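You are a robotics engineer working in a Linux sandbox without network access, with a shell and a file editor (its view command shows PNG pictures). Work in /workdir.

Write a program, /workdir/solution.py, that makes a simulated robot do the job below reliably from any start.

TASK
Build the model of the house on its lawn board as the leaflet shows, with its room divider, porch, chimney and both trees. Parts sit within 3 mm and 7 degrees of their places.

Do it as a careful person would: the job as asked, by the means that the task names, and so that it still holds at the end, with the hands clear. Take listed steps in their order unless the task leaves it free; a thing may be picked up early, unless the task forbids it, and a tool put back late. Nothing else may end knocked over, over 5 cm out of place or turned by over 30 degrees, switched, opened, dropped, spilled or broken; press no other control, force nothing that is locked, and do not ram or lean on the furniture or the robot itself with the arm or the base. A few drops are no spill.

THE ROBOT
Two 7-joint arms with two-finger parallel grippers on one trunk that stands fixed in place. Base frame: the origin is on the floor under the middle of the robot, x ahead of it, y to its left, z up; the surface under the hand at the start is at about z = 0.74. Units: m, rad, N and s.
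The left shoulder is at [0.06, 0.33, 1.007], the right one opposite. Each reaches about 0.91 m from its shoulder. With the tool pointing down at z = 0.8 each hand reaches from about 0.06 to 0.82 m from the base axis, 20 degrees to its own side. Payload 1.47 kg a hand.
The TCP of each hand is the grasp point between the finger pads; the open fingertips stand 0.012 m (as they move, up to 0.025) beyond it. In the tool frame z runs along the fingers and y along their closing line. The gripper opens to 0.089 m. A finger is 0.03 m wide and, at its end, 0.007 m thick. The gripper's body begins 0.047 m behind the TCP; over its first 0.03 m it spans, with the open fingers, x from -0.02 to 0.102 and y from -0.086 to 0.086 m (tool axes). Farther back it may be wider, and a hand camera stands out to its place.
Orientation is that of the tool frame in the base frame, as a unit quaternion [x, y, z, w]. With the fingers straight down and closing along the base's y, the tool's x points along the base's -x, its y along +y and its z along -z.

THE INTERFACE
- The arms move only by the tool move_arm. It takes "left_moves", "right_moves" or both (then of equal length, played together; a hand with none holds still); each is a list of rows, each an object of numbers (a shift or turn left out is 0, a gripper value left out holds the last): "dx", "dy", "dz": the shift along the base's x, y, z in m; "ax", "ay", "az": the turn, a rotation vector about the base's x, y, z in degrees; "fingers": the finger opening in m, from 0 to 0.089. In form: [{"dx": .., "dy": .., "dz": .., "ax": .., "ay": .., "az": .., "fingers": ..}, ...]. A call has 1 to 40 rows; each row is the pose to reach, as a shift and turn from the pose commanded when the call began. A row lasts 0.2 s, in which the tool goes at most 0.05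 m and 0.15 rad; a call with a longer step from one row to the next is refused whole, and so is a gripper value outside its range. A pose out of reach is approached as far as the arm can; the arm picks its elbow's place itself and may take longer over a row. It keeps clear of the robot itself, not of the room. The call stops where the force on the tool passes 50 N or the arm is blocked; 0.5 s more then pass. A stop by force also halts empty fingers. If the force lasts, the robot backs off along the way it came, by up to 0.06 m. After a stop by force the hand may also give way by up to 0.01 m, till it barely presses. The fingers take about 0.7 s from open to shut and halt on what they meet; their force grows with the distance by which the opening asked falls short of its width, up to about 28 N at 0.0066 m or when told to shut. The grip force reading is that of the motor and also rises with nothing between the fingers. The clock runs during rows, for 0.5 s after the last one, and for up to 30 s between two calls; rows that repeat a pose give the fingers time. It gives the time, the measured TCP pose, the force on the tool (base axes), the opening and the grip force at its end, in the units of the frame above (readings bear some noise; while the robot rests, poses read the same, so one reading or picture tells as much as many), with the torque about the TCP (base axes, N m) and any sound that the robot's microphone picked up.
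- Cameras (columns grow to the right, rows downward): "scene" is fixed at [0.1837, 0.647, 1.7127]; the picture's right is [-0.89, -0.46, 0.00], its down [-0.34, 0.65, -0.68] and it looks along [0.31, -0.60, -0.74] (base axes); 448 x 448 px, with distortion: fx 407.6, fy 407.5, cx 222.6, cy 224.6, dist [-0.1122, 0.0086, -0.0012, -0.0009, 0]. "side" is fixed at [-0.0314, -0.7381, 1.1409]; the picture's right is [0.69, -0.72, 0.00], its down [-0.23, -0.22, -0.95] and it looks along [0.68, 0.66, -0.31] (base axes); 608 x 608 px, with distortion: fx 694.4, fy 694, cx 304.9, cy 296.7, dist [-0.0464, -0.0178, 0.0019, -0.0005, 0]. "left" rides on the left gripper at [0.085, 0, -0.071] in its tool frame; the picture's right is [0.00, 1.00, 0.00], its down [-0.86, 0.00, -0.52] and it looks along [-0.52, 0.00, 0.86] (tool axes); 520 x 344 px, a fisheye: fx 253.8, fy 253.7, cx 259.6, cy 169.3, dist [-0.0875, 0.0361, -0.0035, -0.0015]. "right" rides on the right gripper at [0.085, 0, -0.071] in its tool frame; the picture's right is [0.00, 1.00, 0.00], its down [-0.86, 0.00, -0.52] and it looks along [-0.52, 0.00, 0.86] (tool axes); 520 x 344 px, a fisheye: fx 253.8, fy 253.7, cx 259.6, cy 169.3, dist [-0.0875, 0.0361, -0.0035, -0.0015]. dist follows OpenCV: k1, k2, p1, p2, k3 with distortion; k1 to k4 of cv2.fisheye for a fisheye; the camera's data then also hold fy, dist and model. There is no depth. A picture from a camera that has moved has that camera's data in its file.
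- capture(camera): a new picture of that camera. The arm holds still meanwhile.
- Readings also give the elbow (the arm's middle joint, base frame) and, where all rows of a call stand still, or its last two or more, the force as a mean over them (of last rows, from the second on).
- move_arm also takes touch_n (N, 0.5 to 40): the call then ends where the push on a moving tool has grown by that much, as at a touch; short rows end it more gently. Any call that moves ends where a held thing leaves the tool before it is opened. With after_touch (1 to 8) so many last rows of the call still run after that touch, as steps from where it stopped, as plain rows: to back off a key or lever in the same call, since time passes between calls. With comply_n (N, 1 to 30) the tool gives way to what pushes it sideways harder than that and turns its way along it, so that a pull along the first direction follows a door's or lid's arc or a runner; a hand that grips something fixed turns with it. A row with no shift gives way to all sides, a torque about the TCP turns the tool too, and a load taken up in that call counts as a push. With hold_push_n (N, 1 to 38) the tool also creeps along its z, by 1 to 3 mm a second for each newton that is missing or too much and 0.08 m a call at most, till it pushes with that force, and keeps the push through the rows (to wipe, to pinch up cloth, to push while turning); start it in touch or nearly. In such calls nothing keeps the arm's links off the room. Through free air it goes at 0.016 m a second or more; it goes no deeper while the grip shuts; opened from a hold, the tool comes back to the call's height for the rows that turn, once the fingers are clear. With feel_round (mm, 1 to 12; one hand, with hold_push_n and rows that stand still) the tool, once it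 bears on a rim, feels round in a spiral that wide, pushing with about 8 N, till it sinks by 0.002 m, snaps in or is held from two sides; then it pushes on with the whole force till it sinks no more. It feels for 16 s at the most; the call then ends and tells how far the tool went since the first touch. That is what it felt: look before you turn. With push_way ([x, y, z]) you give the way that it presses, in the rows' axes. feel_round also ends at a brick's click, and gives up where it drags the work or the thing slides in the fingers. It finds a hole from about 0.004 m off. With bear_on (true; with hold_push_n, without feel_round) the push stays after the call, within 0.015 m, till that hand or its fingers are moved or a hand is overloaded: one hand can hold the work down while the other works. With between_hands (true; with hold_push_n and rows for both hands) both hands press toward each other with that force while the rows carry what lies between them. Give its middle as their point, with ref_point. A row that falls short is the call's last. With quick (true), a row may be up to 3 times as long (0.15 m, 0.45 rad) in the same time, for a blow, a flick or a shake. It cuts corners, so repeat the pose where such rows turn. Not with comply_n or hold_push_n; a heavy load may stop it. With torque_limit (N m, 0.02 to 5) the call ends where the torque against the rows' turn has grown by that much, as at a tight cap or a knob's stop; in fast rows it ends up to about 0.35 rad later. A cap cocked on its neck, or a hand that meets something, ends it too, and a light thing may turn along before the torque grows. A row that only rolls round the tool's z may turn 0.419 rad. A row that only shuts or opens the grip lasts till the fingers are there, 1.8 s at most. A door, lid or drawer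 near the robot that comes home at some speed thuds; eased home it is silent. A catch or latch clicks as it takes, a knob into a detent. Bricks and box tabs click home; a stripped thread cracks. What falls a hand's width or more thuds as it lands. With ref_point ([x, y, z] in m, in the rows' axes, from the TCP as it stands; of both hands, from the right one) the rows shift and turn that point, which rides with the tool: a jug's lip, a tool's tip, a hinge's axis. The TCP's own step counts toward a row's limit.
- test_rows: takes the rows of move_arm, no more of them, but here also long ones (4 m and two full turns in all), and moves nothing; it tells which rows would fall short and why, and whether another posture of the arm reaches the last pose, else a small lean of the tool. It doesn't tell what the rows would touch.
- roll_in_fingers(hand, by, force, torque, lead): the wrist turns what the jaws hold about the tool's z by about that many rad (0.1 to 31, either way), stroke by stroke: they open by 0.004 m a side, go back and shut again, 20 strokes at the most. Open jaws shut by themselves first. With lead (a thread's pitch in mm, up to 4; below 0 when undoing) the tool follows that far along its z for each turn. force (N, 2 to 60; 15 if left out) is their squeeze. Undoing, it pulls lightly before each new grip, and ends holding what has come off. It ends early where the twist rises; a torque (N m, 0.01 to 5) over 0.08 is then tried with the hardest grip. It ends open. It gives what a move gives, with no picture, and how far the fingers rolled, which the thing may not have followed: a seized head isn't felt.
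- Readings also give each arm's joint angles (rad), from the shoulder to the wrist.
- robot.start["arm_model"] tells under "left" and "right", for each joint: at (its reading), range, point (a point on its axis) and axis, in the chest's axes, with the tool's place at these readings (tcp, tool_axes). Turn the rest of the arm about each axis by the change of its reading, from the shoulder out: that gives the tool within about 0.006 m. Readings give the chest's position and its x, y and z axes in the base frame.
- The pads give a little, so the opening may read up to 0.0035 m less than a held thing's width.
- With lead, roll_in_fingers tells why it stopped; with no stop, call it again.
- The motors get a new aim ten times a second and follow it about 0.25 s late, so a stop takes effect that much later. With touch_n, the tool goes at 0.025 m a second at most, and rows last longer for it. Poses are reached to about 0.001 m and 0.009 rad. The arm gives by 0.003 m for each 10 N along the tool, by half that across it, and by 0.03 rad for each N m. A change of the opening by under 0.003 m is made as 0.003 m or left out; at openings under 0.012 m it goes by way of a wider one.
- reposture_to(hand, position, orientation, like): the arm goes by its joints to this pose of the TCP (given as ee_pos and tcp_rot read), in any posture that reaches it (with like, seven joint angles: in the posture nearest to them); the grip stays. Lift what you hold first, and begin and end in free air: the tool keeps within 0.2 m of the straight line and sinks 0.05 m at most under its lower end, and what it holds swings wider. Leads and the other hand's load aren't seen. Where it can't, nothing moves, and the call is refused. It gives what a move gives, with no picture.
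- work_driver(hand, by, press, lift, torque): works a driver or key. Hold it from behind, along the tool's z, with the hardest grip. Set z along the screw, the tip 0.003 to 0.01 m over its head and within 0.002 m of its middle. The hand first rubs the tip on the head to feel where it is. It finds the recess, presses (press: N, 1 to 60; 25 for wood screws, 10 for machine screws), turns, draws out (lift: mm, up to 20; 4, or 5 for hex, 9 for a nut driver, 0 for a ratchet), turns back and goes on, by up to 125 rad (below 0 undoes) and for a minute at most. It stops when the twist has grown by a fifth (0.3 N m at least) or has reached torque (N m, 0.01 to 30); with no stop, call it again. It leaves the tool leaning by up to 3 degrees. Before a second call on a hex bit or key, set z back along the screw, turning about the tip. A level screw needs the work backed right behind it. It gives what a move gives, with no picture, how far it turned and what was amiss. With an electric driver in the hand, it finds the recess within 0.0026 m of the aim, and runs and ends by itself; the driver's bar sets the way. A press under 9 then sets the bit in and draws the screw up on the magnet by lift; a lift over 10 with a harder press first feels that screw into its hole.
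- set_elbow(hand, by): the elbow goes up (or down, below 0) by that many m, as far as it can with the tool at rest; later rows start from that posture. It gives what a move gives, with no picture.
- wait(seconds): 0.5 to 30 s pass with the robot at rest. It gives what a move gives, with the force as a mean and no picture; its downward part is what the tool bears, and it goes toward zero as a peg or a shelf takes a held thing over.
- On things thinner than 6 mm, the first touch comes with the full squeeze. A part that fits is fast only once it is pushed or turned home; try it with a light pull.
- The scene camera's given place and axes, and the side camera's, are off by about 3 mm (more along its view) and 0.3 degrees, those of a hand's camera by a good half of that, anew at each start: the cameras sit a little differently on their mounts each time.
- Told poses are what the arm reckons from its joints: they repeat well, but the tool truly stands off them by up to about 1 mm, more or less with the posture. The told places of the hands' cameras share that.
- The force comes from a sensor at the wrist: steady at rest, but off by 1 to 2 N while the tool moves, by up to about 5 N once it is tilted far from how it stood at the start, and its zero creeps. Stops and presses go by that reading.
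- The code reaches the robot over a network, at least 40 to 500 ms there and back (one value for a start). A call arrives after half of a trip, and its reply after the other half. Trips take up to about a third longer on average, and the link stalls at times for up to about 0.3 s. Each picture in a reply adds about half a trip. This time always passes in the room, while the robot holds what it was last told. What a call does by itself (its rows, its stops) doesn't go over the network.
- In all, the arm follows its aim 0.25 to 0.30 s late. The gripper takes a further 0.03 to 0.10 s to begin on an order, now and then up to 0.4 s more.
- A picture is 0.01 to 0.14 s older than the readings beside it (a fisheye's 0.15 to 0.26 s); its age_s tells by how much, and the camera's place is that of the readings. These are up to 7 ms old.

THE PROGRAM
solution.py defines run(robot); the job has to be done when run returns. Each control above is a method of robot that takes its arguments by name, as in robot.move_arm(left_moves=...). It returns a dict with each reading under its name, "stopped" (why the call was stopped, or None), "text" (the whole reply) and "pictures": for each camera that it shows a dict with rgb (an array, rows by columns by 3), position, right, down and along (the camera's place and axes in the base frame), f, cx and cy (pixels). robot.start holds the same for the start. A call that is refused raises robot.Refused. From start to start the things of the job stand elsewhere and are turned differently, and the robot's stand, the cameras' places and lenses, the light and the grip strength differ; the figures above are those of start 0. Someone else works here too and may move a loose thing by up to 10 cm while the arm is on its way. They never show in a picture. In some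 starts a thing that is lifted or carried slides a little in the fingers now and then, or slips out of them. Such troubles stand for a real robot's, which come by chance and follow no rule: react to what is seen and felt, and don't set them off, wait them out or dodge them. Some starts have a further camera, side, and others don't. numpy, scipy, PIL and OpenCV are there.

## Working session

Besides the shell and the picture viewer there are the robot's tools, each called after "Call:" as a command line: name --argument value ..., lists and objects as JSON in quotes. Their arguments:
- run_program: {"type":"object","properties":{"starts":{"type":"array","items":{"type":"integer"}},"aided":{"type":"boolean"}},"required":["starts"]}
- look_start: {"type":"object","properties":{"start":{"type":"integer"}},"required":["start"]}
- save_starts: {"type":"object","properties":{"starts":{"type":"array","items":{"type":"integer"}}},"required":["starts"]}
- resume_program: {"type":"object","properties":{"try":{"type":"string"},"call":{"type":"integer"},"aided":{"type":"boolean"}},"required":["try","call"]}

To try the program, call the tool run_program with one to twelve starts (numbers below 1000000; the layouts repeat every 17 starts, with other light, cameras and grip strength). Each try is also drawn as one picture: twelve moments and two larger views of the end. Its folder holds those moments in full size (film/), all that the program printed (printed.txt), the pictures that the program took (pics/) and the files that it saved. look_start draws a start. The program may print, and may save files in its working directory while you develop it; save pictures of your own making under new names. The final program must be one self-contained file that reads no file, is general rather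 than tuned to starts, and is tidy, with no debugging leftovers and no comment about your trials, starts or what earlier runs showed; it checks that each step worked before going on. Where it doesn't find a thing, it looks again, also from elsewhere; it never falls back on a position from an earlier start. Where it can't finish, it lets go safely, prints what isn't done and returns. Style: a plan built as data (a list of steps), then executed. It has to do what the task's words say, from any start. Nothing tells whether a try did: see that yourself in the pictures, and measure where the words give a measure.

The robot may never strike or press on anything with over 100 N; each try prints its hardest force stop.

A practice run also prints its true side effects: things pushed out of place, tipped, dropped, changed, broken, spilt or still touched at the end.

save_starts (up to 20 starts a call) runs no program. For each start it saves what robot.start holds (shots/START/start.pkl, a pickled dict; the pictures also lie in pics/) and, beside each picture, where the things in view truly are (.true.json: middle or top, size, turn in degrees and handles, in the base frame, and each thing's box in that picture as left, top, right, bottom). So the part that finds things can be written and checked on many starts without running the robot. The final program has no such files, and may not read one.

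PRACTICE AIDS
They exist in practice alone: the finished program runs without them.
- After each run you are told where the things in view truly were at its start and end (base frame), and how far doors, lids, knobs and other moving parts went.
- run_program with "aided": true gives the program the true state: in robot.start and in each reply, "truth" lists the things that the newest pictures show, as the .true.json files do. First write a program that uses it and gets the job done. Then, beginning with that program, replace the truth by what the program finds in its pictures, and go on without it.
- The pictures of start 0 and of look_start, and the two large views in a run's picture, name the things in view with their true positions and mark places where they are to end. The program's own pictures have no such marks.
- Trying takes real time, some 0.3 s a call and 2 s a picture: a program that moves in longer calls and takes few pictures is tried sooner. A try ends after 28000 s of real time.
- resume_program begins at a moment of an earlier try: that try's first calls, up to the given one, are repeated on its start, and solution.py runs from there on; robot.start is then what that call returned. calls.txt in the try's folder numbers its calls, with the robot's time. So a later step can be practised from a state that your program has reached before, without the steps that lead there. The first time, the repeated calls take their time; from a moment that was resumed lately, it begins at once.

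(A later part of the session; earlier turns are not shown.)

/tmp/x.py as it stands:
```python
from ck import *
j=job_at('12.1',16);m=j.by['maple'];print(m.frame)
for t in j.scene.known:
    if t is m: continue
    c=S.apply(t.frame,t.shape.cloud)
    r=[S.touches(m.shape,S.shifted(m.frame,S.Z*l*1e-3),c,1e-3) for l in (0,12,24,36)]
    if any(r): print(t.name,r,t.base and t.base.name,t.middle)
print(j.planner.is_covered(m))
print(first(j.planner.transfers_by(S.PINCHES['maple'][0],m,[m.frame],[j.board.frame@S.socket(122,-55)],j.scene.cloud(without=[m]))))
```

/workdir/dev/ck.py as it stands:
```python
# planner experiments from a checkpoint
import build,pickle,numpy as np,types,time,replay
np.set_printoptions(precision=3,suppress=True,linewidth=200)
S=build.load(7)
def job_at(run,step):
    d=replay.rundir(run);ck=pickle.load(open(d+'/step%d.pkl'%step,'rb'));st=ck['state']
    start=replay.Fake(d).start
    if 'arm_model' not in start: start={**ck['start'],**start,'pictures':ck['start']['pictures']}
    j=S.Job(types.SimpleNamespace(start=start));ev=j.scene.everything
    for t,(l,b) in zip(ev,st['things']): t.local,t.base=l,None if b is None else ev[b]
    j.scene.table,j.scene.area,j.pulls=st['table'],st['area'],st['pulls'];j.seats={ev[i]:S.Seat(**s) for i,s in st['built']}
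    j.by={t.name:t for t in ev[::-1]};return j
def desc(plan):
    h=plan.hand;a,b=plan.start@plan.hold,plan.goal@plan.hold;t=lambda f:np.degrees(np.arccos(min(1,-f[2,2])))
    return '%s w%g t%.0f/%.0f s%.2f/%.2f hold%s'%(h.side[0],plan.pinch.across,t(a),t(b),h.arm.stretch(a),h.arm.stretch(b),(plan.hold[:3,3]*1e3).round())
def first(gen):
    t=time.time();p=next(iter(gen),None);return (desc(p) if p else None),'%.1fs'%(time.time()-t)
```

```bash
cd /workdir; sed -n 330,620p src/7_job.py; cat dev/x.py
```

```text
        """Tries an action a few times; after each mishap it frees the hands and sees how things stand."""
        for count in range(ATTEMPTS):
            try:
                if count:
                    self.free_hands()
                    self.find_all()
                    self.look_over()
                self.find_all()
                if count > 2 and remedy:
                    remedy()
                return action()
            except Trouble as trouble:
                print(f"{what}: {trouble}")
        raise Trouble(f"the {what} could not be done")

    # ------------------------------------------------------------------ making room

    def lane(self, name):
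        """Poses that cover where the board or the rack is drawn, and where the fingers push it back."""
        home, pull = self.pulls[name]
        end = pull + 0.03 * unit(pull) * (np.linalg.norm(pull) > LEEWAY)
        return [shifted(home, share * end) for share in (0, 0.5, 1)]

    def free_spots(self, part):
        lanes = [apply(frame, SHAPES[name].cloud) for name in self.pulls for frame in self.lane(name)]
        return self.planner.spots(part, lanes)

    def unblock(self, part, ways, fixed=()):
        """The first of some ways to move a part, or None; parts that hinder it are moved off, unless they are fixed."""
        near = [other for other in self.scene.strays
                if other not in (part, *fixed) and np.linalg.norm(other.middle - part.middle) < 0.15]
        near.sort(key=lambda other: np.linalg.norm(other.middle - part.middle))
        for count in range(len(near) + 1):
            for plan in ways(near[:count]):
                if count == 0:
                    return plan
                hindrance = near[count - 1]
                return self.park(hindrance, (part, *fixed)) and self.unblock(part, ways, (hindrance, *fixed))

    def park(self, part, fixed=()):
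        """Moves a loose part out of the way, if it can: the maple, which stands badly, into the holder."""
        holder = self.scene.stands["holder"]
        for place in TREE_SOCKETS if part.name == "maple" and holder.local is not None else ():
            for plan in self.planner.transfers(part, [part.frame], [holder.frame @ place]):
                self.bring(part, plan, holder, Seat(place))
                return True
        return self.lay_anew(part, fixed=fixed)

    def remove(self, part, fixed=()):
        """Insists on moving a loose part out of the way."""
        if not self.park(part, fixed):
            self.slide(part)
            raise Trouble(f"the {part.name} is still in the way")

    def lay_anew(self, part, onward=None, fixed=()):
        """Lays a loose part on a free spot, if it can; with onward, on one from which that finds a way."""
        def ways(ignoring):
            return self.planner.detours(part, self.free_spots(part), ignoring, onward)

        plan = self.unblock(part, ways, fixed)
        if plan:
            self.take(part, plan)
            self.carry(plan.hand, part, plan.goal, plan.route)
            self.lay_down(plan.hand, part, plan.goal)
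        return bool(plan)

    def slide(self, part):
        """Pushes or draws a part that can't be pinched where it lies to a better place, with the shut fingertips."""
        for way, run_up, (hand, tool, arrival) in self.planner.slides(part):
            self.planner.tried.append((part, unit(way)))
            self.arrive(hand, arrival, part, 0)
            part.lose()
            if run_up:
                hand.approach(tool)
                hand.shift(way + run_up * unit(way), step=0.005, touch=4)
                hand.shift(-0.003 * unit(way))
            elif not hand.move(shifted(tool, -0.006 * Z), step=0.004, touch=3):
                hand.rub(way, 6)
            hand.move(backed(hand.frame, STAND_OFF))
            return
        part.doubt()

    def arrive(self, hand, arrival, root, opening):
        """Brings the empty hand to the stand-off of a stroke, and checks that the thing to be moved is still there."""
        _, joints, descent = arrival
        self.rest(self.other(hand))
        self.fly(hand, descent[0], joints)
        hand.move(*descent, fingers=opening)
        before = root.frame
        if not self.scene.locate(root, [self.look(hand)]):
            root.doubt()
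        if root.local is None or root.error(before)[0] > 0.008:
            raise Trouble(f"the {root.name} is not where it was")

    def hand_over(self, part, plan, goal):
        """Holds a part out to the other hand; gives the way for that to take it on."""
        giver = plan.hand
        self.take(part, plan)
        self.carry(giver, part, plan.goal, plan.route)
        self.sight([giver], part, None)
        for meeting in self.planner.meetings(part, giver):
            meeting = min(meeting @ part.symmetries(), key=lambda each: gap(each, part.frame)[1])
            tool = meeting @ inverse(part.local)
            onward = self.planner.takeover(part, giver, plan.pinch, meeting, inverse(part.local), [goal], margin=0.002)
            if onward and gap(tool, giver.frame)[1] < 70 and giver.can_follow([tool]):
                giver.move(tool, step=0.02)
                return onward
        raise Trouble("the other hand can't take it over")

    def choose(self, part, goal):
        """A way to take a part to a pose, after laying it anew or holding it out to the other hand if need be."""
        for kind in (self.planner.transfers, self.planner.handovers):
            def ways(starts, ignoring):
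                return kind(part, starts, [goal], ignoring)

            plan = self.unblock(part, lambda ignoring: ways([part.stance], ignoring))
            if not plan and part.base is None and self.lay_anew(part, ways):
                plan = next(ways([part.frame], ()), None)
                if not plan:
                    raise Trouble("it did not come to lie as planned")
            if plan:
                return plan if kind == self.planner.transfers else self.hand_over(part, plan, goal)
        if part.base is None:
            self.slide(part)
        raise Trouble("there was no way to take it from where it lay")

    def bring(self, part, plan, base, seat):
        """Takes a part to a seat; if it won't go in, it is put back where it came from."""
        hand, source, origin = plan.hand, part.base, upright(part.local)
        place = min(seat.place @ part.symmetries(), key=lambda each: gap(base.frame @ each, plan.goal)[1])
        self.take(part, plan)
        for route in (plan.route, None):
            try:
                self.find(base)
                self.carry(hand, part, base.frame @ place, route)
                return self.insert(hand, part, base, place, seat)
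            except Trouble as trouble:
                if not self.holds(hand, part):
                    raise
                print(f"{part.name}: {trouble}")
        if source in self.scene.stands.values() and source is not base:
            self.find(source)
            self.carry(hand, part, source.frame @ origin)
            self.insert(hand, part, source, origin, Seat(origin))
        raise Trouble("it had to be put down")

    # ------------------------------------------------------------------ the steps

    def build(self, name, seat):
        """Adds a part to the model."""
        def remedy():
            if self.planner.effort(part, self.board.frame @ seat.place) > 2:
                self.draw_near("board", 2)

        part = next(part for part in self.scene.parts if part.name == name and part not in self.seats)
        self.seats[part] = seat
        self.planner.tried.clear()
        self.persist(name, self.complete, remedy)

    def complete(self):
        """Brings each part that is due and isn't in its seat there, after clearing the board of stray ones."""
        for part, seat in [(part, seat) for part, seat in self.seats.items() if not part.sits(self.board, seat.place)]:
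            for other in self.scene.strays:
                spot = apply(inverse(self.board.frame), other.middle)
                if other is not part and np.all(np.abs(spot[:2]) < (0.15, 0.1)):
                    self.remove(other, [part])
            self.find_all()
            self.bring(part, self.choose(part, self.board.frame @ seat.place), self.board, seat)

    def needed_pull(self, stand, effort):
        """How far the board or the rack must come for the arms to work on all of it within some effort."""
        if stand is self.board:
            parts = {part.name: part for part in self.scene.parts if part.base is not stand}
            poses = [(parts[name], shifted(stand.frame @ seat.place, seat.gates[0] * MM * Z))
                     for _, name, seat in (step for step in PLAN if step[0] == "build") if name in parts]
        else:
            poses = [(part, shifted(part.frame, 0.06 * Z)) for part in self.scene.group(stand)[1:]]
        for pull in np.arange(0, 0.2, 0.02)[:, None] * -stand.frame[:3, 1] * [1, 1, 0]:
            limit = 0.8 * effort if pull.any() else effort
            if all(self.planner.effort(part, shifted(frame, pull)) < limit for part, frame in poses):
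                break
        return pull

    def draw_near(self, name, effort):
        """Draws the board or the rack closer by a wall that stands in it, if it is too far away."""
        stand = self.scene.stands[name]
        walls = [part for part in self.scene.group(stand) if part.name in dict(STOCK["rack"])]

        def attempt():
            pull = self.needed_pull(stand, effort)
            if not pull.any() or not walls:
                return
            wall = min(walls, key=lambda part: part.middle[0])
            home = self.pulls[name][0] if name in self.pulls else stand.frame
            self.pulls[name] = home, stand.frame[:3, 3] - home[:3, 3] + pull
            for part in reversed(self.scene.strays):
                if part.base is None and any(touches(stand.shape, frame, apply(part.frame, part.shape.cloud), 0.012)
                                             for frame in self.lane(name)):
                    self.remove(part)
            self.drag(stand, wall, pull)
            if self.needed_pull(stand, effort).any():
                raise Trouble("it is still too far away")

        if not any(part.name == "roof" for part in self.scene.group(self.board)):
            self.planner.tried.clear()
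            self.persist(f"pull on the {name}", attempt)

    def drag(self, stand, wall, way):
        """Moves a board or rack by one of its walls, and leaves that wall upright."""
        plan, place = self.choose(wall, shifted(wall.stance, way)), upright(wall.local)
        self.take(wall, plan)
        hand, before = plan.hand, plan.hand.frame
        try:
            hand.shift(way + 0.004 * unit(way), step=0.005, touch=20)
            stand.frame = shifted(stand.frame, (hand.frame - before)[:3, 3] * [1, 1, 0] - 0.003 * unit(way))
            if self.scene.locate(stand, [self.look(hand)]):
                hand.move(stand.frame @ place @ inverse(wall.local), step=0.005, touch=10)
        finally:
            self.release(hand, wall, stand)
            wall.local = place
        self.sight([hand], wall, stand)

    def push_back(self, name):
        """Pushes the board or the rack back to where it was drawn from."""
        stand, (home, _) = self.scene.stands[name], self.pulls.get(name, (None, None))

        def missing():
            self.find(stand)
            return (home - stand.frame)[:3, 3] @ stand.frame[:3, 1]

        def attempt():
            if missing() > LEEWAY:
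                self.shove(stand, missing())
            if missing() > LEEWAY:
                raise Trouble("it is not back yet")

        if home is not None:
            self.persist(f"push on the {name}", attempt)
            del self.pulls[name]

    def shove(self, stand, distance):
        """Pushes a board or rack away, with the open fingertips against its near side."""
        self.find(stand)
        axes, way = stand.frame[:3, :3], stand.frame[:3, 1]
        point = np.r_[apply(stand.frame, (stand.shape.hull[:, 1].min() - 0.035) * Y)[:2], self.scene.table + 0.004]
        group = self.scene.group(stand)
        cloud = np.vstack([self.scene.cloud(without=group),
                           *(apply(part.frame, part.shape.cloud) + distance * way for part in group[1:])])
        stroke = self.planner.stroke(point, (distance + 0.02) * way, axes, WIDE_OPEN, (180, 0), cloud)
        if not stroke:
            raise Trouble("there is no room for the fingers")
        hand, tool, arrival = stroke
        self.arrive(hand, arrival, stand, WIDE_OPEN)
        hand.approach(tool)
        hand.shift((distance + 0.019) * way, step=0.005, touch=20)
        stand.frame = shifted(stand.frame, max((hand.frame[:3, 3] - tool[:3, 3]) @ way - 0.019, 0) * way)
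        hand.move(shifted(hand.frame, -0.02 * way), shifted(hand.frame, 0.08 * Z - 0.02 * way), step=0.02)
        if not self.scene.locate(stand, [self.look(hand)]):
            stand.lose()

    def inspect(self):
        """Looks the model over, and sets again whatever has left its place."""
        def attempt():
            self.look_over()
            self.find_all()
            self.complete()

        self.persist("check of the model", attempt)

    def withdraw(self):
        """Lets go of everything, and takes both hands away from the table."""
        for _ in range(3):
            with suppress(Trouble):
                self.free_hands()
                for hand in self.hands:
                    self.rest(hand)
                return


def run(robot):
    job, left = Job(robot), list(PLAN)
    try:
        while left:
            action, *arguments = left[0]
            getattr(job, action)(*arguments)
            left.pop(0)
        print("The house is built.")
    except Exception as trouble:
        print(f"Stopped: {trouble}.")
        print("Not done:", ", ".join(" ".join(step[:2]) for step in left if step[0] != "withdraw"))
        job.withdraw()
import glob,pickle,numpy as np,build,collections,sys
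S=build.load(5);N=[t.name for t in S.Scene().everything]
out=collections.defaultdict(list)
for d in sorted(sum((glob.glob('/workdir/runs/%s_*'%r) for r in sys.argv[1:]),[])):
    try: f=open(d+'/sights.pkl','rb')
    except Exception: continue
    cur=None
    while True:
        try: r=pickle.load(f)
        except Exception: break
        n=N[r['part']]
        if r['tool'] is None or r['base'] is None or n not in('maple','fir','column','chimney'): continue
        key=(n,r['grasp'].tobytes())
        if key!=cur:
            cur=key;cam=S.apply(S.inverse(r['grasp']),np.array([.085,0,-.071]));e=[d[-12:].replace('_start','.').split('/')[-1],r['views'][0]['call'],S.slant(S.unit(cam),S.Z),0];out[n].append(e)
        e[3]+=bool(len(r['levels']))
for n,L in out.items():
    print(n)
    for lo,hi in ((0,15),(15,28),(28,38),(38,50),(50,180)):
        c=[e[3] for e in L if lo<=e[2]<hi];print('  ',lo,hi,len(c),sorted(collections.Counter(c).items()),[(e[0],e[1]) for e in L if lo<=e[2]<hi and e[3]>3])
```

```bash
cd /workdir/dev; export OMP_NUM_THREADS=1 OPENBLAS_NUM_THREADS=1; time python3 x.py 019 020 021; ls ../runs | tail -30; cat ../runs/023*145/printed.txt; cat ../runs/023*148/printed.txt; cat ../runs/023*142/printed.txt
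```

```text
020_start121
020_start122
020_start123
020_start124
020_start125
021_start126
021_start127
021_start128
021_start129
021_start130
021_start131
021_start132
021_start133
021_start134
021_start135
021_start136
021_start137
022_start203
023_start138
023_start139
023_start140
023_start141
023_start142
023_start143
023_start144
023_start145
023_start146
023_start147
023_start148
023_start149
roof: stopped in row 5 (right hand): the held thing left the tool
maple: it has moved
maple: it does not go home
maple: it can't be carried there
maple: it had to be put down
maple: it does not go home
maple: it can't be carried there
maple: it had to be put down
maple: it has moved
maple: it has moved
maple: it has moved
maple: it has moved
maple: it does not go home
maple: it does not go home
maple: it had to be put down
fir: stopped in row 17 (left hand): the held thing left the tool
The house is built.
column: it did not stay in its place
column: it is not where it was
column: it is not where it was
column: it is not where it was
The house is built.
canopy: it did not stay in its place
The house is built.Traceback (most recent call last):
  File "/workdir/dev/x.py", line 16, in <module>
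    e[3]+=bool(len(r['levels']))
                   ~^^^^^^^^^^
KeyError: 'levels'

real	0m0.793s
user	0m0.674s
sys	0m0.088s
```

```bash
cd /workdir; cat src/5_scene.py; cat dev/cl.py
```

```text
# ---------------------------------------------------------------------------- the table

LEVEL = np.array([1, 1, 0.3]), np.array([0.15, 0.15, 1])      # how freely a resting thing shifts and turns
# How a part may slide in the fingers: down and across (mm), and round their closing line (degrees).
SLIDES = [(down, across, angle) for down in range(-9, 11) for across in (0, -4, 4) for angle in range(-6, 7, 2)
          if (down >= 0 and not across) or (angle % 4 == 0 and not (across and down % 3))]
# How it may lean in a socket, or roll in the fingers if it is round: degrees about its own axes.
LEANS = [size * about(Z, heading) @ X for size in (3, 6, 9, 13) for heading in range(0, 360, 45)]


class Scene:
    """What is believed to be on the table, kept up to date from pictures."""

    def __init__(self):
        self.table, self.area = 0.74, None      # its height, and the corners of where things may be laid
        self.bounds = np.array([(0.2, -0.7), (0.95, 0.7)])      # and of where they are looked for
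        self.stands = {name: Thing(name, SHAPES[name]) for name in ("board", "rack", "holder")}
        self.parts = [Thing(name, SHAPES[name], place, self.stands[stand])
                      for stand, stock in STOCK.items() for name, place in stock]
        self.parts += [Thing(name, SHAPES[name]) for name in ("roof", "canopy", "maple", "fir")]
        self.everything = [*self.stands.values(), *self.parts]

    @property
    def known(self):
        return [thing for thing in self.everything if (thing.base or thing).local is not None]

    @property
    def loose(self):
        """The things that rest on the table by themselves, found or not."""
        return [thing for thing in self.everything if thing.base is None]

    @property
    def strays(self):
        """The parts that have been seen outside any socket."""
        return [part for part in self.parts if part.base is None and part.local is not None]

    def group(self, root):
        return [root, *(part for part in self.parts if part.base is root)]

    def cloud(self, without=()):
        return np.vstack([apply(thing.frame, thing.shape.cloud) for thing in self.known if thing not in without])

    def around(self, part):
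        """The other things that may be under a part or beside it."""
        return [thing for thing in self.known if thing is not part
                and np.linalg.norm((thing.middle - part.middle)[:2]) < thing.shape.radius + part.shape.radius]

    def settle(self, part, without=()):
        """Lets the model of a part sink, and tip by a few degrees, until it rests on what is under it."""
        for _ in range(3):
            points = apply(part.frame, part.shape.facing(-part.frame[2, :3]))
            centre, heights = apply(part.frame, part.shape.centre), points[:, 2] - self.table
            for thing in set(self.around(part)) - set(without):
                downward = np.tile(-thing.frame[2, :3], (len(points), 1))
                reach = thing.shape.cast(apply(inverse(thing.frame), points + 0.006 * Z), downward)[0]
                heights = np.minimum(heights, reach - 0.006)
            levers = np.c_[np.cross(points - centre, Z)[:, :2], np.ones(len(points))]
            change = linprog(Z, -levers, heights, bounds=[(-0.08, 0.08), (-0.08, 0.08), (-1, 1)]).x
            part.frame = shifted(turned(part.frame, turn(change * [1, 1, 0]), centre), change * Z)

    def dropped(self, part, frame):
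        """Where a part would come to rest from some pose."""
        model = Thing(part.name, part.shape, frame)
        for _ in range(3):
            self.settle(model, [part])
        return model.frame

    def is_propped(self, part):
        """Whether the model of a part touches two things, so that it may be leaning."""
        points = apply(part.frame, part.shape.cloud)
        gaps = [thing.shape.depth(apply(inverse(thing.frame), points)).min() for thing in self.around(part)]
        return np.sum(np.abs([points[:, 2].min() - self.table, *gaps]) < 4.5 * MM) > 1

    def is_socketed(self, part):
        """Whether the model of a part has its foot in a slot or a hole."""
        foot = apply(part.frame, part.shape.hull[part.shape.hull[:, 2] < MM] * [0.7, 0.3, 0])
        for stand in set(self.around(part)) & set(self.stands.values()):
            points = apply(inverse(stand.frame), foot)
            colours = stand.shape.cast(points + 0.02 * Z, np.tile(-Z, (len(points), 1)))[1]
            if part.frame[2, 2] > 0.9 and -0.012 < points[:, 2].min() < -0.003 and HOLE in colours:
                return True
        return False

    def is_likely(self, root):
        """Whether the model of a loose thing lies as it could: steadily, and not within others but for a socket."""
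        if root not in self.parts or self.is_socketed(root):
            return True
        points = apply(root.frame, root.shape.points[:300])
        sunk = sum(np.mean(thing.shape.depth(apply(inverse(thing.frame), points)) < -2 * MM)
                   for thing in self.around(root))
        return sunk < 0.1 and (max(map(root.nearness, root.attitudes())) > 0.97 or self.is_propped(root))

    def measure(self, root, views):
        """Fits a loose thing to the pictures, at rest if they allow it; gives the edge points found and sought."""
        group = self.group(root)
        if root.name in self.stands:
            root.frame = upright(root.frame)
            return sum(fit([Freedom(group, 4 * LEVEL[0], [1, 1, 3] * LEVEL[1])], views, self.known).values())
        counts = fit([Freedom(group, [4, 4, 2], 3)], views, self.known)[root]
        if self.is_socketed(root):
            return counts
        free, needed = root.frame, 0.9 if self.is_propped(root) else 0.7 * (counts[0] > 0.65 * counts[1])
        self.settle(root)
        at_rest = fit([Freedom(group, [4, 4, 0.4], [0.2, 0.2, 3])], views, self.known, reaches=(5, 3, 2, 2))[root]
        if at_rest[0] >= needed * counts[0]:
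            return at_rest
        root.frame = free
        return counts

    def weigh(self, root, views):
        """Measures a loose thing; gives how much speaks for it being there, and the share of its edges found."""
        found, sought = self.measure(root, views)
        edges, colours = found / max(sought, 1), colour_match(self.group(root), views, self.known)[0]
        least_edges, least_colours = (0.35, 0.2) if found > 500 else (0.5, 0.2 if edges > 0.8 else 0.45)
        if sought < 12 or edges < least_edges or colours < least_colours:
            return 0, 0
        return found * edges ** 3 * colours * root.odds(root.middle) * (1 if self.is_likely(root) else 0.3), edges

    @staticmethod
    def slips(part, pivot):
        """Other poses that a held or standing part may have taken, and how much speaks against each."""
        is_held = part.base.name == "tool"
        for lean in LEANS if part.name in ROUND or not is_held else ():
            yield turned(part.frame, about(part.frame[:3, :3] @ lean, 1), pivot), 8 + 0.7 * np.linalg.norm(lean)
        for rise in () if is_held else (2, 4, 6, 8):
            yield shifted(part.frame, rise * MM * Z), 8 + 0.7 * rise
        tool = part.base.frame
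        down = unit(-tool[2, :3] * [1, 0, 1])
        for fall, across, angle in SLIDES if is_held else ():
            slid = shifted(turned(part.grasped, about(Y, angle), apply(inverse(tool), pivot)),
                           (fall * down + across * np.cross(Y, down)) * MM)
            doubt = max(0.2 * fall, -0.8 * fall) + 2.5 * abs(across) + (1.2 if fall > 2 else 2.5) * abs(angle)
            yield tool @ slid, doubt

    def track(self, part, base, views, settled=False, levels=()):
        """Fits a part that is held or stands in a socket, with the stand under it; gives the share of edges found.

        A settled part keeps its pose unless another fits clearly better.  Levels are heights at which it may rest.
        """
        if part.base.name == "tool":
            tool, tilt = part.base.frame, 1.5 if part.name in ROUND else 0.5
            spreads, axes, pivot = ([1, 0.3, 1], [tilt, 1.2, tilt]), tool[:3, :3], apply(tool, 0.012 * Z)
        else:
            spreads, axes, pivot = (1, 2), part.frame[:3, :3], part.frame[:3, 3]
        tight, usual = (Freedom([part], *np.multiply(scale, spreads), axes, pivot) for scale in (0.1, 1))
        others = [Freedom([view], 1.5, 0.3, pivot=view.origin) for view in views[1:]]
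        if base:
            others.append(Freedom([each for each in self.group(base) if each is not part], 2 * LEVEL[0], LEVEL[1]))
        sought = fit([tight, *others], views, self.known, reaches=(6, 4, 2, 2))[part][1]
        margin = 5 + 0.1 * sought if settled else 4

        def worth(trial):
            part.frame, doubt = trial
            rests = any(abs(part.frame[2, 3] - level) < 1.4 * MM for level in levels)
            return support(part, views, self.known) - doubt + rests * (margin + 10)

        slips = [(frame, margin + doubt) for frame, doubt in self.slips(part, pivot) if sought > 15]
        part.frame, jumped = max([(part.frame, 0), *slips], key=worth)
        freedom = usual if jumped or not settled else tight
        found, sought = fit([freedom], views, self.known, reaches=(3, 2, 2))[part]
        return (found + 3) / (sought + 5)

    def confirm(self, part, views, settled=False):
        """Measures a part that should stand in a socket, if it can be seen; forgets its place if it isn't there."""
        if colour_match([part], views, self.known)[1] > 120:
            if self.track(part, part.base, views, settled) < 0.5 or see_through(part, views, self.known) > 0.3:
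                part.lose()

    def candidates(self, root, search):
        """Poses in which a loose thing would explain colours that nothing else in the pictures does."""
        def rests(rotations, heights):
            return np.array([root.resting(rotation, self.table + height * MM)
                             for rotation in rotations for height in heights])

        if root.name in self.stands:
            return search.improve(search.guesses(rests([np.eye(3)], [0])), (12, 12, 0), (0, 0, 12))[:2]
        level = search.improve(search.guesses(rests(root.attitudes(), (0, 0, 10, 20, 20))), (12, 12, 0), (0, 0, 12))
        anyhow = Rotation.random(100, search.random).as_matrix()
        askew = rests([*root.attitudes() * 20, *anyhow], (0, 10, 20, 40, 60, 80))
        found = [*level[:6], *search.improve(level, (6, 6, 6), (10, 10, 10))[:2],
                 *search.improve(search.guesses(askew), (10, 10, 10), (20, 20, 20), rounds=12)[:3]]
        if root.name == "column":       # when it stands, its sides are as grey as the table
            search = search.above(50 * MM)
            found += list(search.improve(search.guesses(rests([np.eye(3)], (0, 19))), (4, 4, 0), (0, 0, 0))[:5])
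        return found if root.last is None else [*found, root.last]

    def locate(self, root, views):
        """Finds a loose thing in these pictures, first of all where it was seen last."""
        before = [] if root.local is None else [root.local]
        results, search, bounds = [(0, 0, root.local)], None, self.bounds.copy()
        for frame in before or ([] if root.last is None else [root.last]):
            bounds[1, 0] = max(bounds[1, 0], frame[0, 3] + 0.1)

        def consider(frames, trust=1):
            for root.frame in frames:
                worth, share = self.weigh(root, views)
                is_rash = len(views) < 3 and worth < 15 and any(root.error(frame)[0] > 0.015 for frame in before)
                if worth > 0 and not is_rash:
                    results.append((trust * worth, share, root.frame))
            return max(results, key=lambda result: result[0])

        worth, share, frame = consider(before)
        for enough in (0.6, 0.5) if root.name in self.stands else (0.78, 0.85, 0.8):
            if share >= enough:
                break
            root.frame = np.eye(4)
            search = search or Search(self.group(root), views, self.known, bounds)
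            worth, share, frame = consider(self.candidates(root, search))
        flips = [turned(np.eye(4), about(X, 180), root.shape.middle + rise * MM * Z) for rise in (0, FOOT / 2)]
        if worth and root.name == "canopy":     # it looks the same either way up
            frame = frame @ flips[0] if frame[2, 2] < 0 else frame
        elif worth and root.name not in (*self.stands, *ROUND[1:]) and frame[2, 2] < 0.9 + 0.2 * (len(results) > 2):
            worth, share, frame = consider(frame @ flips, 1 if search else 0.7)
        if worth and root.name in ROUND and abs(frame[2, 2]) < 0.9:     # its roll is made such that y is level
            side = unit(np.cross(Z, frame[:3, 2]))
            frame = pose(frame[:3, 3], np.c_[np.cross(side, frame[:3, 2]), side, frame[:3, 2]])
        root.local = frame
        if worth and root.name == "roof":
            self.turn_roof(root, views)
        return worth > 0

    def turn_roof(self, roof, views):
        """Turns the model of the roof so that its chimney hole is on the dark patch."""
        votes = 0
        for view, side in itertools.product(views, (1, -1)):
            points = np.array([(end * (50 + x), side * (28 + y), RIDGE + 5.6 - PITCH * (28 + y))
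                               for end in (side, -side) for x in (-4, 0, 4) for y in (-4, 0, 4)])
            points = apply(roof.frame, points * MM)
            if visible(view, points, self.known).all():
                hole, slates = np.split(np.log(view.colours(view.project(points)[None])[0] + 6), 2)
                votes += side * (min(abs(hole.mean() - slates.mean()), 0.6) - 0.15)
        if votes < -0.2:
            roof.frame = roof.frame @ socket(0, 0, 180, 0)

    def chart(self, views):
        """Notes where things may be laid: among those that are there, and to their sides if the table is bare there."""
        footprint = self.cloud()[:, :2]
        self.area = np.array([footprint.min(axis=0), footprint.max(axis=0)])
        near, far = self.area[:, 0]
        short_of_leaflet = self.stands["board"].middle[0] + 0.15
        self.bounds = np.array([(self.front_edge(views) + 0.006, self.area[0, 1] - 0.25),
                                (short_of_leaflet, self.area[1, 1] + 0.25)])
        for end, more in ((0, -0.14), (1, 0.14)):
            strip = np.array([(x, self.area[end, 1] + share * more, self.table)
                              for x in np.linspace(near, (near + far) / 2, 8) for share in (0.3, 0.6, 1)])
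            bare = [(view.likeness(view.colours(view.project(strip)[None])[0], np.array(TABLE_COLOUR)) > 0.5)
                    & visible(view, strip, self.known) for view in views]
            self.area[end, 1] += more * (np.any(bare, axis=0).mean() > 0.9)

    def front_edge(self, views):
        """Where the table ends: at the strongest change of brightness on the near side of the things."""
        xs = self.area[0, 0] - np.arange(0, 0.15, 0.003)
        grid = np.array([[(x, y, self.table) for y in np.linspace(-0.3, 0.3, 40)] for x in xs])
        changes = []
        for view in views:
            shown = view.shows(view.project(grid))
            brightness = np.log(view.colours(view.project(grid)).mean(axis=-1) + 6)
            changes.append(np.sum((brightness[:-2] - brightness[2:]) * (shown[:-2] & shown[2:]), axis=1))
        return xs[1 + np.abs(np.sum(changes, axis=0)).argmax()]

    def review(self, view):
        """Notices loose things that someone has moved, and finds them again if they are in view."""
        for root in self.loose:
            if root.local is not None:
                share, size = colour_match(self.group(root), [view], self.known)
                if share < 0.55 and size > 300:
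                    self.locate(root, [view])
# cl.py run.start t0 t1 x y z radius [side] [every]: crops round a point from the pictures of a clean run
import sys,glob,os,json,cv2,numpy as np,build,replay
from mont import mont
S=build.load(3)
def captures(run):
    d=replay.rundir(run);L=[l.split() for l in open(d+'/calls.txt')];caps=[(int(l[0]),float(l[1])) for l in L if l[3]=='capture']
    pics=sorted((p for p in glob.glob(d+'/pics/*.png') if not os.path.basename(p).startswith('000_')),key=lambda p:int(os.path.basename(p).split('_')[0]))[-len(caps):]
    return [(c,t,p) for (c,t),p in zip(caps,pics)]
def view(p,S=S):
    pic=json.load(open(p[:-3]+'json'));pic['rgb']=cv2.imread(p)[...,::-1];return S.View(pic,np.eye(4))
if __name__=='__main__':
    a=sys.argv;t0,t1=map(float,a[2:4]);c=np.array(list(map(float,a[4:7])));rad=float(a[7]);side=a[8] if len(a)>8 else '';ims=[];size=150
    for call,t,p in captures(a[1]):
        if t0<=t<=t1 and side in os.path.basename(p):
            v=view(p);px=v.project(c);d=np.linalg.norm(c-v.origin)
            if not v.shows(px) or d>float(os.environ.get('D',0.33)): continue
            r=int(rad*254/d);im=cv2.getRectSubPix(np.clip(255*(v.image[...,::-1]/255)**.7,0,255).astype(np.uint8),(2*r,2*r),tuple(map(float,px)))
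            im=cv2.resize(im,(size,size),interpolation=cv2.INTER_CUBIC)[::-1,::-1].copy();cv2.putText(im,'%d%s %.0f'%(call,os.path.basename(p).split('_')[1][0],t),(3,12),0,.4,(0,0,255),1);ims.append(im)
    ims=ims[::int(a[9]) if len(a)>9 else 1];print(len(ims));mont(ims[:60],'/workdir/view/a.png',10)
```

```bash
cd /workdir/dev; export OMP_NUM_THREADS=1 OPENBLAS_NUM_THREADS=1; sed -i "s/len(r\['levels'\])/len(r.get('levels',()))/" x.py; time python3 x.py 019 020 021; cat mk.py; cat lg.sh; cat pl.py
```

```text
column
   0 15 0 [] []
   15 28 20 [(0, 6), (1, 14)] []
   28 38 19 [(0, 4), (1, 12), (2, 2), (3, 1)] []
   38 50 7 [(0, 3), (1, 4)] []
   50 180 3 [(0, 1), (1, 2)] []
chimney
   0 15 6 [(0, 2), (1, 3), (2, 1)] []
   15 28 15 [(0, 2), (1, 12), (8, 1)] [('021.130', 505)]
   28 38 0 [] []
   38 50 0 [] []
   50 180 1 [(1, 1)] []
maple
   0 15 1 [(0, 1)] []
   15 28 6 [(0, 1), (1, 4), (3, 1)] []
   28 38 16 [(0, 2), (1, 13), (2, 1)] []
   38 50 0 [] []
   50 180 1 [(0, 1)] []
fir
   0 15 0 [] []
   15 28 4 [(0, 1), (1, 2), (2, 1)] []
   28 38 0 [] []
   38 50 0 [] []
   50 180 17 [(0, 3), (1, 12), (2, 1), (9, 1)] [('020.124', 876)]
# mk.py [last=N] [resume=run/stepK.pkl] : solution.py with the development aids
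import build,sys,base64,pickle
o=dict(a.split('=') for a in sys.argv[1:]);s=build.source(9,['/workdir/dev/patch.py']+([o['extra']] if 'extra' in o else []))
if 'last' in o: s+='\nLAST=%s\n'%o['last']
if 'drop' in o: s+='\nDROP=(%s,%r)\nCAP=3000\n'%tuple(o['drop'].split(':'))
if 'resume' in o:
    b=open(o['resume'],'rb').read();s+='\nRESUME=%r\n'%base64.b64encode(b);print('call',pickle.loads(b)['call'])
open('/workdir/solution.py','w').write(s)
#!/bin/bash
# lg.sh run.start from to [all]
d=$(ls -d /workdir/runs/$(printf %03d ${1%.*})_start${1#*.})
awk -v a=$2 -v b=$3 '$1>=a && $1<=b' $d/log.txt | { if [ -z "$4" ]; then grep -v "  move\|  repo\|   fit\|inhand\|locate \(board\|rack\|holder\) . views True\|locate .* 8 views True.*\] \['[0-9/.]*'\] "; else cat; fi; } | sed "s/ \+/ /g; s/'0\/0.00',\? \?//g; s/'//g; s/\[ /[/g" | cut -c1-${W:-190} | uniq -f2
# planner-only dry run on saved cases: python3 pl.py k/n pattern | cases...
import sys,time,numpy as np,traceback
from case import load,listing,S,desc
def dry(a,verbose=False):
    job,part,goal,c=load(a);out=[];sc=job.scene
    sc.bounds=c['state'].get('bounds',np.array([sc.area[0]-[.05,.2],sc.area[1]+[.1,.2]]))
    def take(p,plan): job.plan=plan;job.planner.tried.append((p,plan.hand,plan.hold))
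    def lay(hand,p,g): out.append('LAY %s %s tilt%.0f'%(p.name,desc(job.plan),S.slant(g[:3,2],S.Z)));p.base=None;p.frame=g
    def bring(p,plan,base,seat): out.append('BRING %s %s'%(p.name,desc(plan)));p.base=base;p.frame=plan.goal
    def slide(p):
        for way,run,st in job.planner.slides(p):
            out.append('%s %s z%.0f'%('PUSH' if run else 'RUB',(way*1e3).round()[:2],(st[1][2,3]-.025-sc.table)*1e3));p.frame=sc.dropped(p,S.shifted(p.frame,way-.004*S.unit(way)));return
        out.append('NOSLIDE');raise StopIteration
    def hand_over(p,plan,g):
        out.append('HAND '+desc(plan));return job.planner.takeover(p,plan.hand,plan.pinch,plan.goal,plan.hold,[g])
    job.take,job.lay_down,job.bring,job.slide,job.hand_over,job.carry=take,lay,bring,slide,hand_over,lambda *a:None
    t=time.time()
    for k in range(3):
        try:
            job.bring(part,job.choose(part,goal),job.board,None);break
        except S.Trouble as e:
            if 'no way' not in str(e): out.append('T:%s'%e)
        except StopIteration: break
    return part,out,time.time()-t
if __name__=='__main__':
    if '/' in sys.argv[1]:
        k,n=map(int,sys.argv[1].split('/'));cases=listing(sys.argv[2:])[k::n]
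    else: cases=sys.argv[1:]
    for a in cases:
        try:
            part,out,t=dry(a)
            if len(out)>1 or t>3 or not out[0].startswith('BRING') or '/' not in sys.argv[1]: print(a,part.name,'%.0fs'%t,' | '.join(out),flush=True)
        except Exception: print(a,traceback.format_exc(),flush=True)
real	0m1.385s
user	0m0.891s
sys	0m0.058s
```

```bash
cd /workdir/runs/023_start148; ls; ls pics | wc -l; head -c 1500 calls.txt; wc -l calls.txt; tail -3 calls.txt
```

```text
calls.txt
film
film.png
pics
printed.txt
solution.py
504
1 4.6 s reposture_to
2 5.6 s move_arm
3 12.3 s reposture_to
4 13.4 s move_arm
5 13.5 s capture
6 15.5 s move_arm
7 15.6 s capture
8 17.8 s move_arm
9 17.9 s capture
10 20.0 s move_arm
11 20.1 s capture
12 25.0 s reposture_to
13 29.9 s reposture_to
14 31.0 s move_arm
15 31.1 s capture
16 32.9 s move_arm
17 33.0 s capture
18 35.1 s move_arm
19 35.2 s capture
20 37.1 s move_arm
21 37.2 s capture
22 72.0 s reposture_to
23 74.3 s reposture_to
24 74.4 s capture
25 77.1 s move_arm
26 77.2 s capture
27 78.0 s test_rows
28 79.1 s move_arm
29 81.3 s move_arm
30 82.8 s move_arm
31 86.2 s move_arm
32 86.3 s capture
33 87.6 s move_arm
34 88.8 s move_arm
35 90.5 s move_arm
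36 90.5 s capture
37 93.1 s move_arm
38 94.1 s reposture_to
39 94.2 s capture
40 96.9 s move_arm
41 97.0 s capture
42 97.9 s test_rows
43 98.9 s move_arm
44 101.4 s move_arm
45 102.6 s move_arm
46 104.2 s move_arm
47 107.8 s move_arm
48 108.0 s test_rows
49 111.2 s move_arm
50 111.2 s capture
51 111.4 s capture
52 114.7 s move_arm
53 115.7 s move_arm
54 116.7 s move_arm
55 117.8 s move_arm
56 119.2 s move_arm
57 119.3 s capture
58 119.4 s capture
59 122.5 s move_arm
60 125.9 s move_arm
61 126.0 s capture
62 126.2 s capture
63 129.3 s move_arm
64 131.0 s move_arm
65 131.1 s capture
66 131.2 s capture
67 133.7 s move_arm
68 136.1 s reposture_to
69 138.0 s move_arm
70 142.1 s reposture_to
71 142.2 s capture
72 144.8 s move_arm
73 144.9 s capture
74 145.4 s test_rows
75 146.5 s move_arm
76 148.9 s move_arm
77 150.2 s move_ar787 calls.txt
785 1423.3 s move_arm
786 1424.7 s move_arm
787 1426.4 s reposture_to
```

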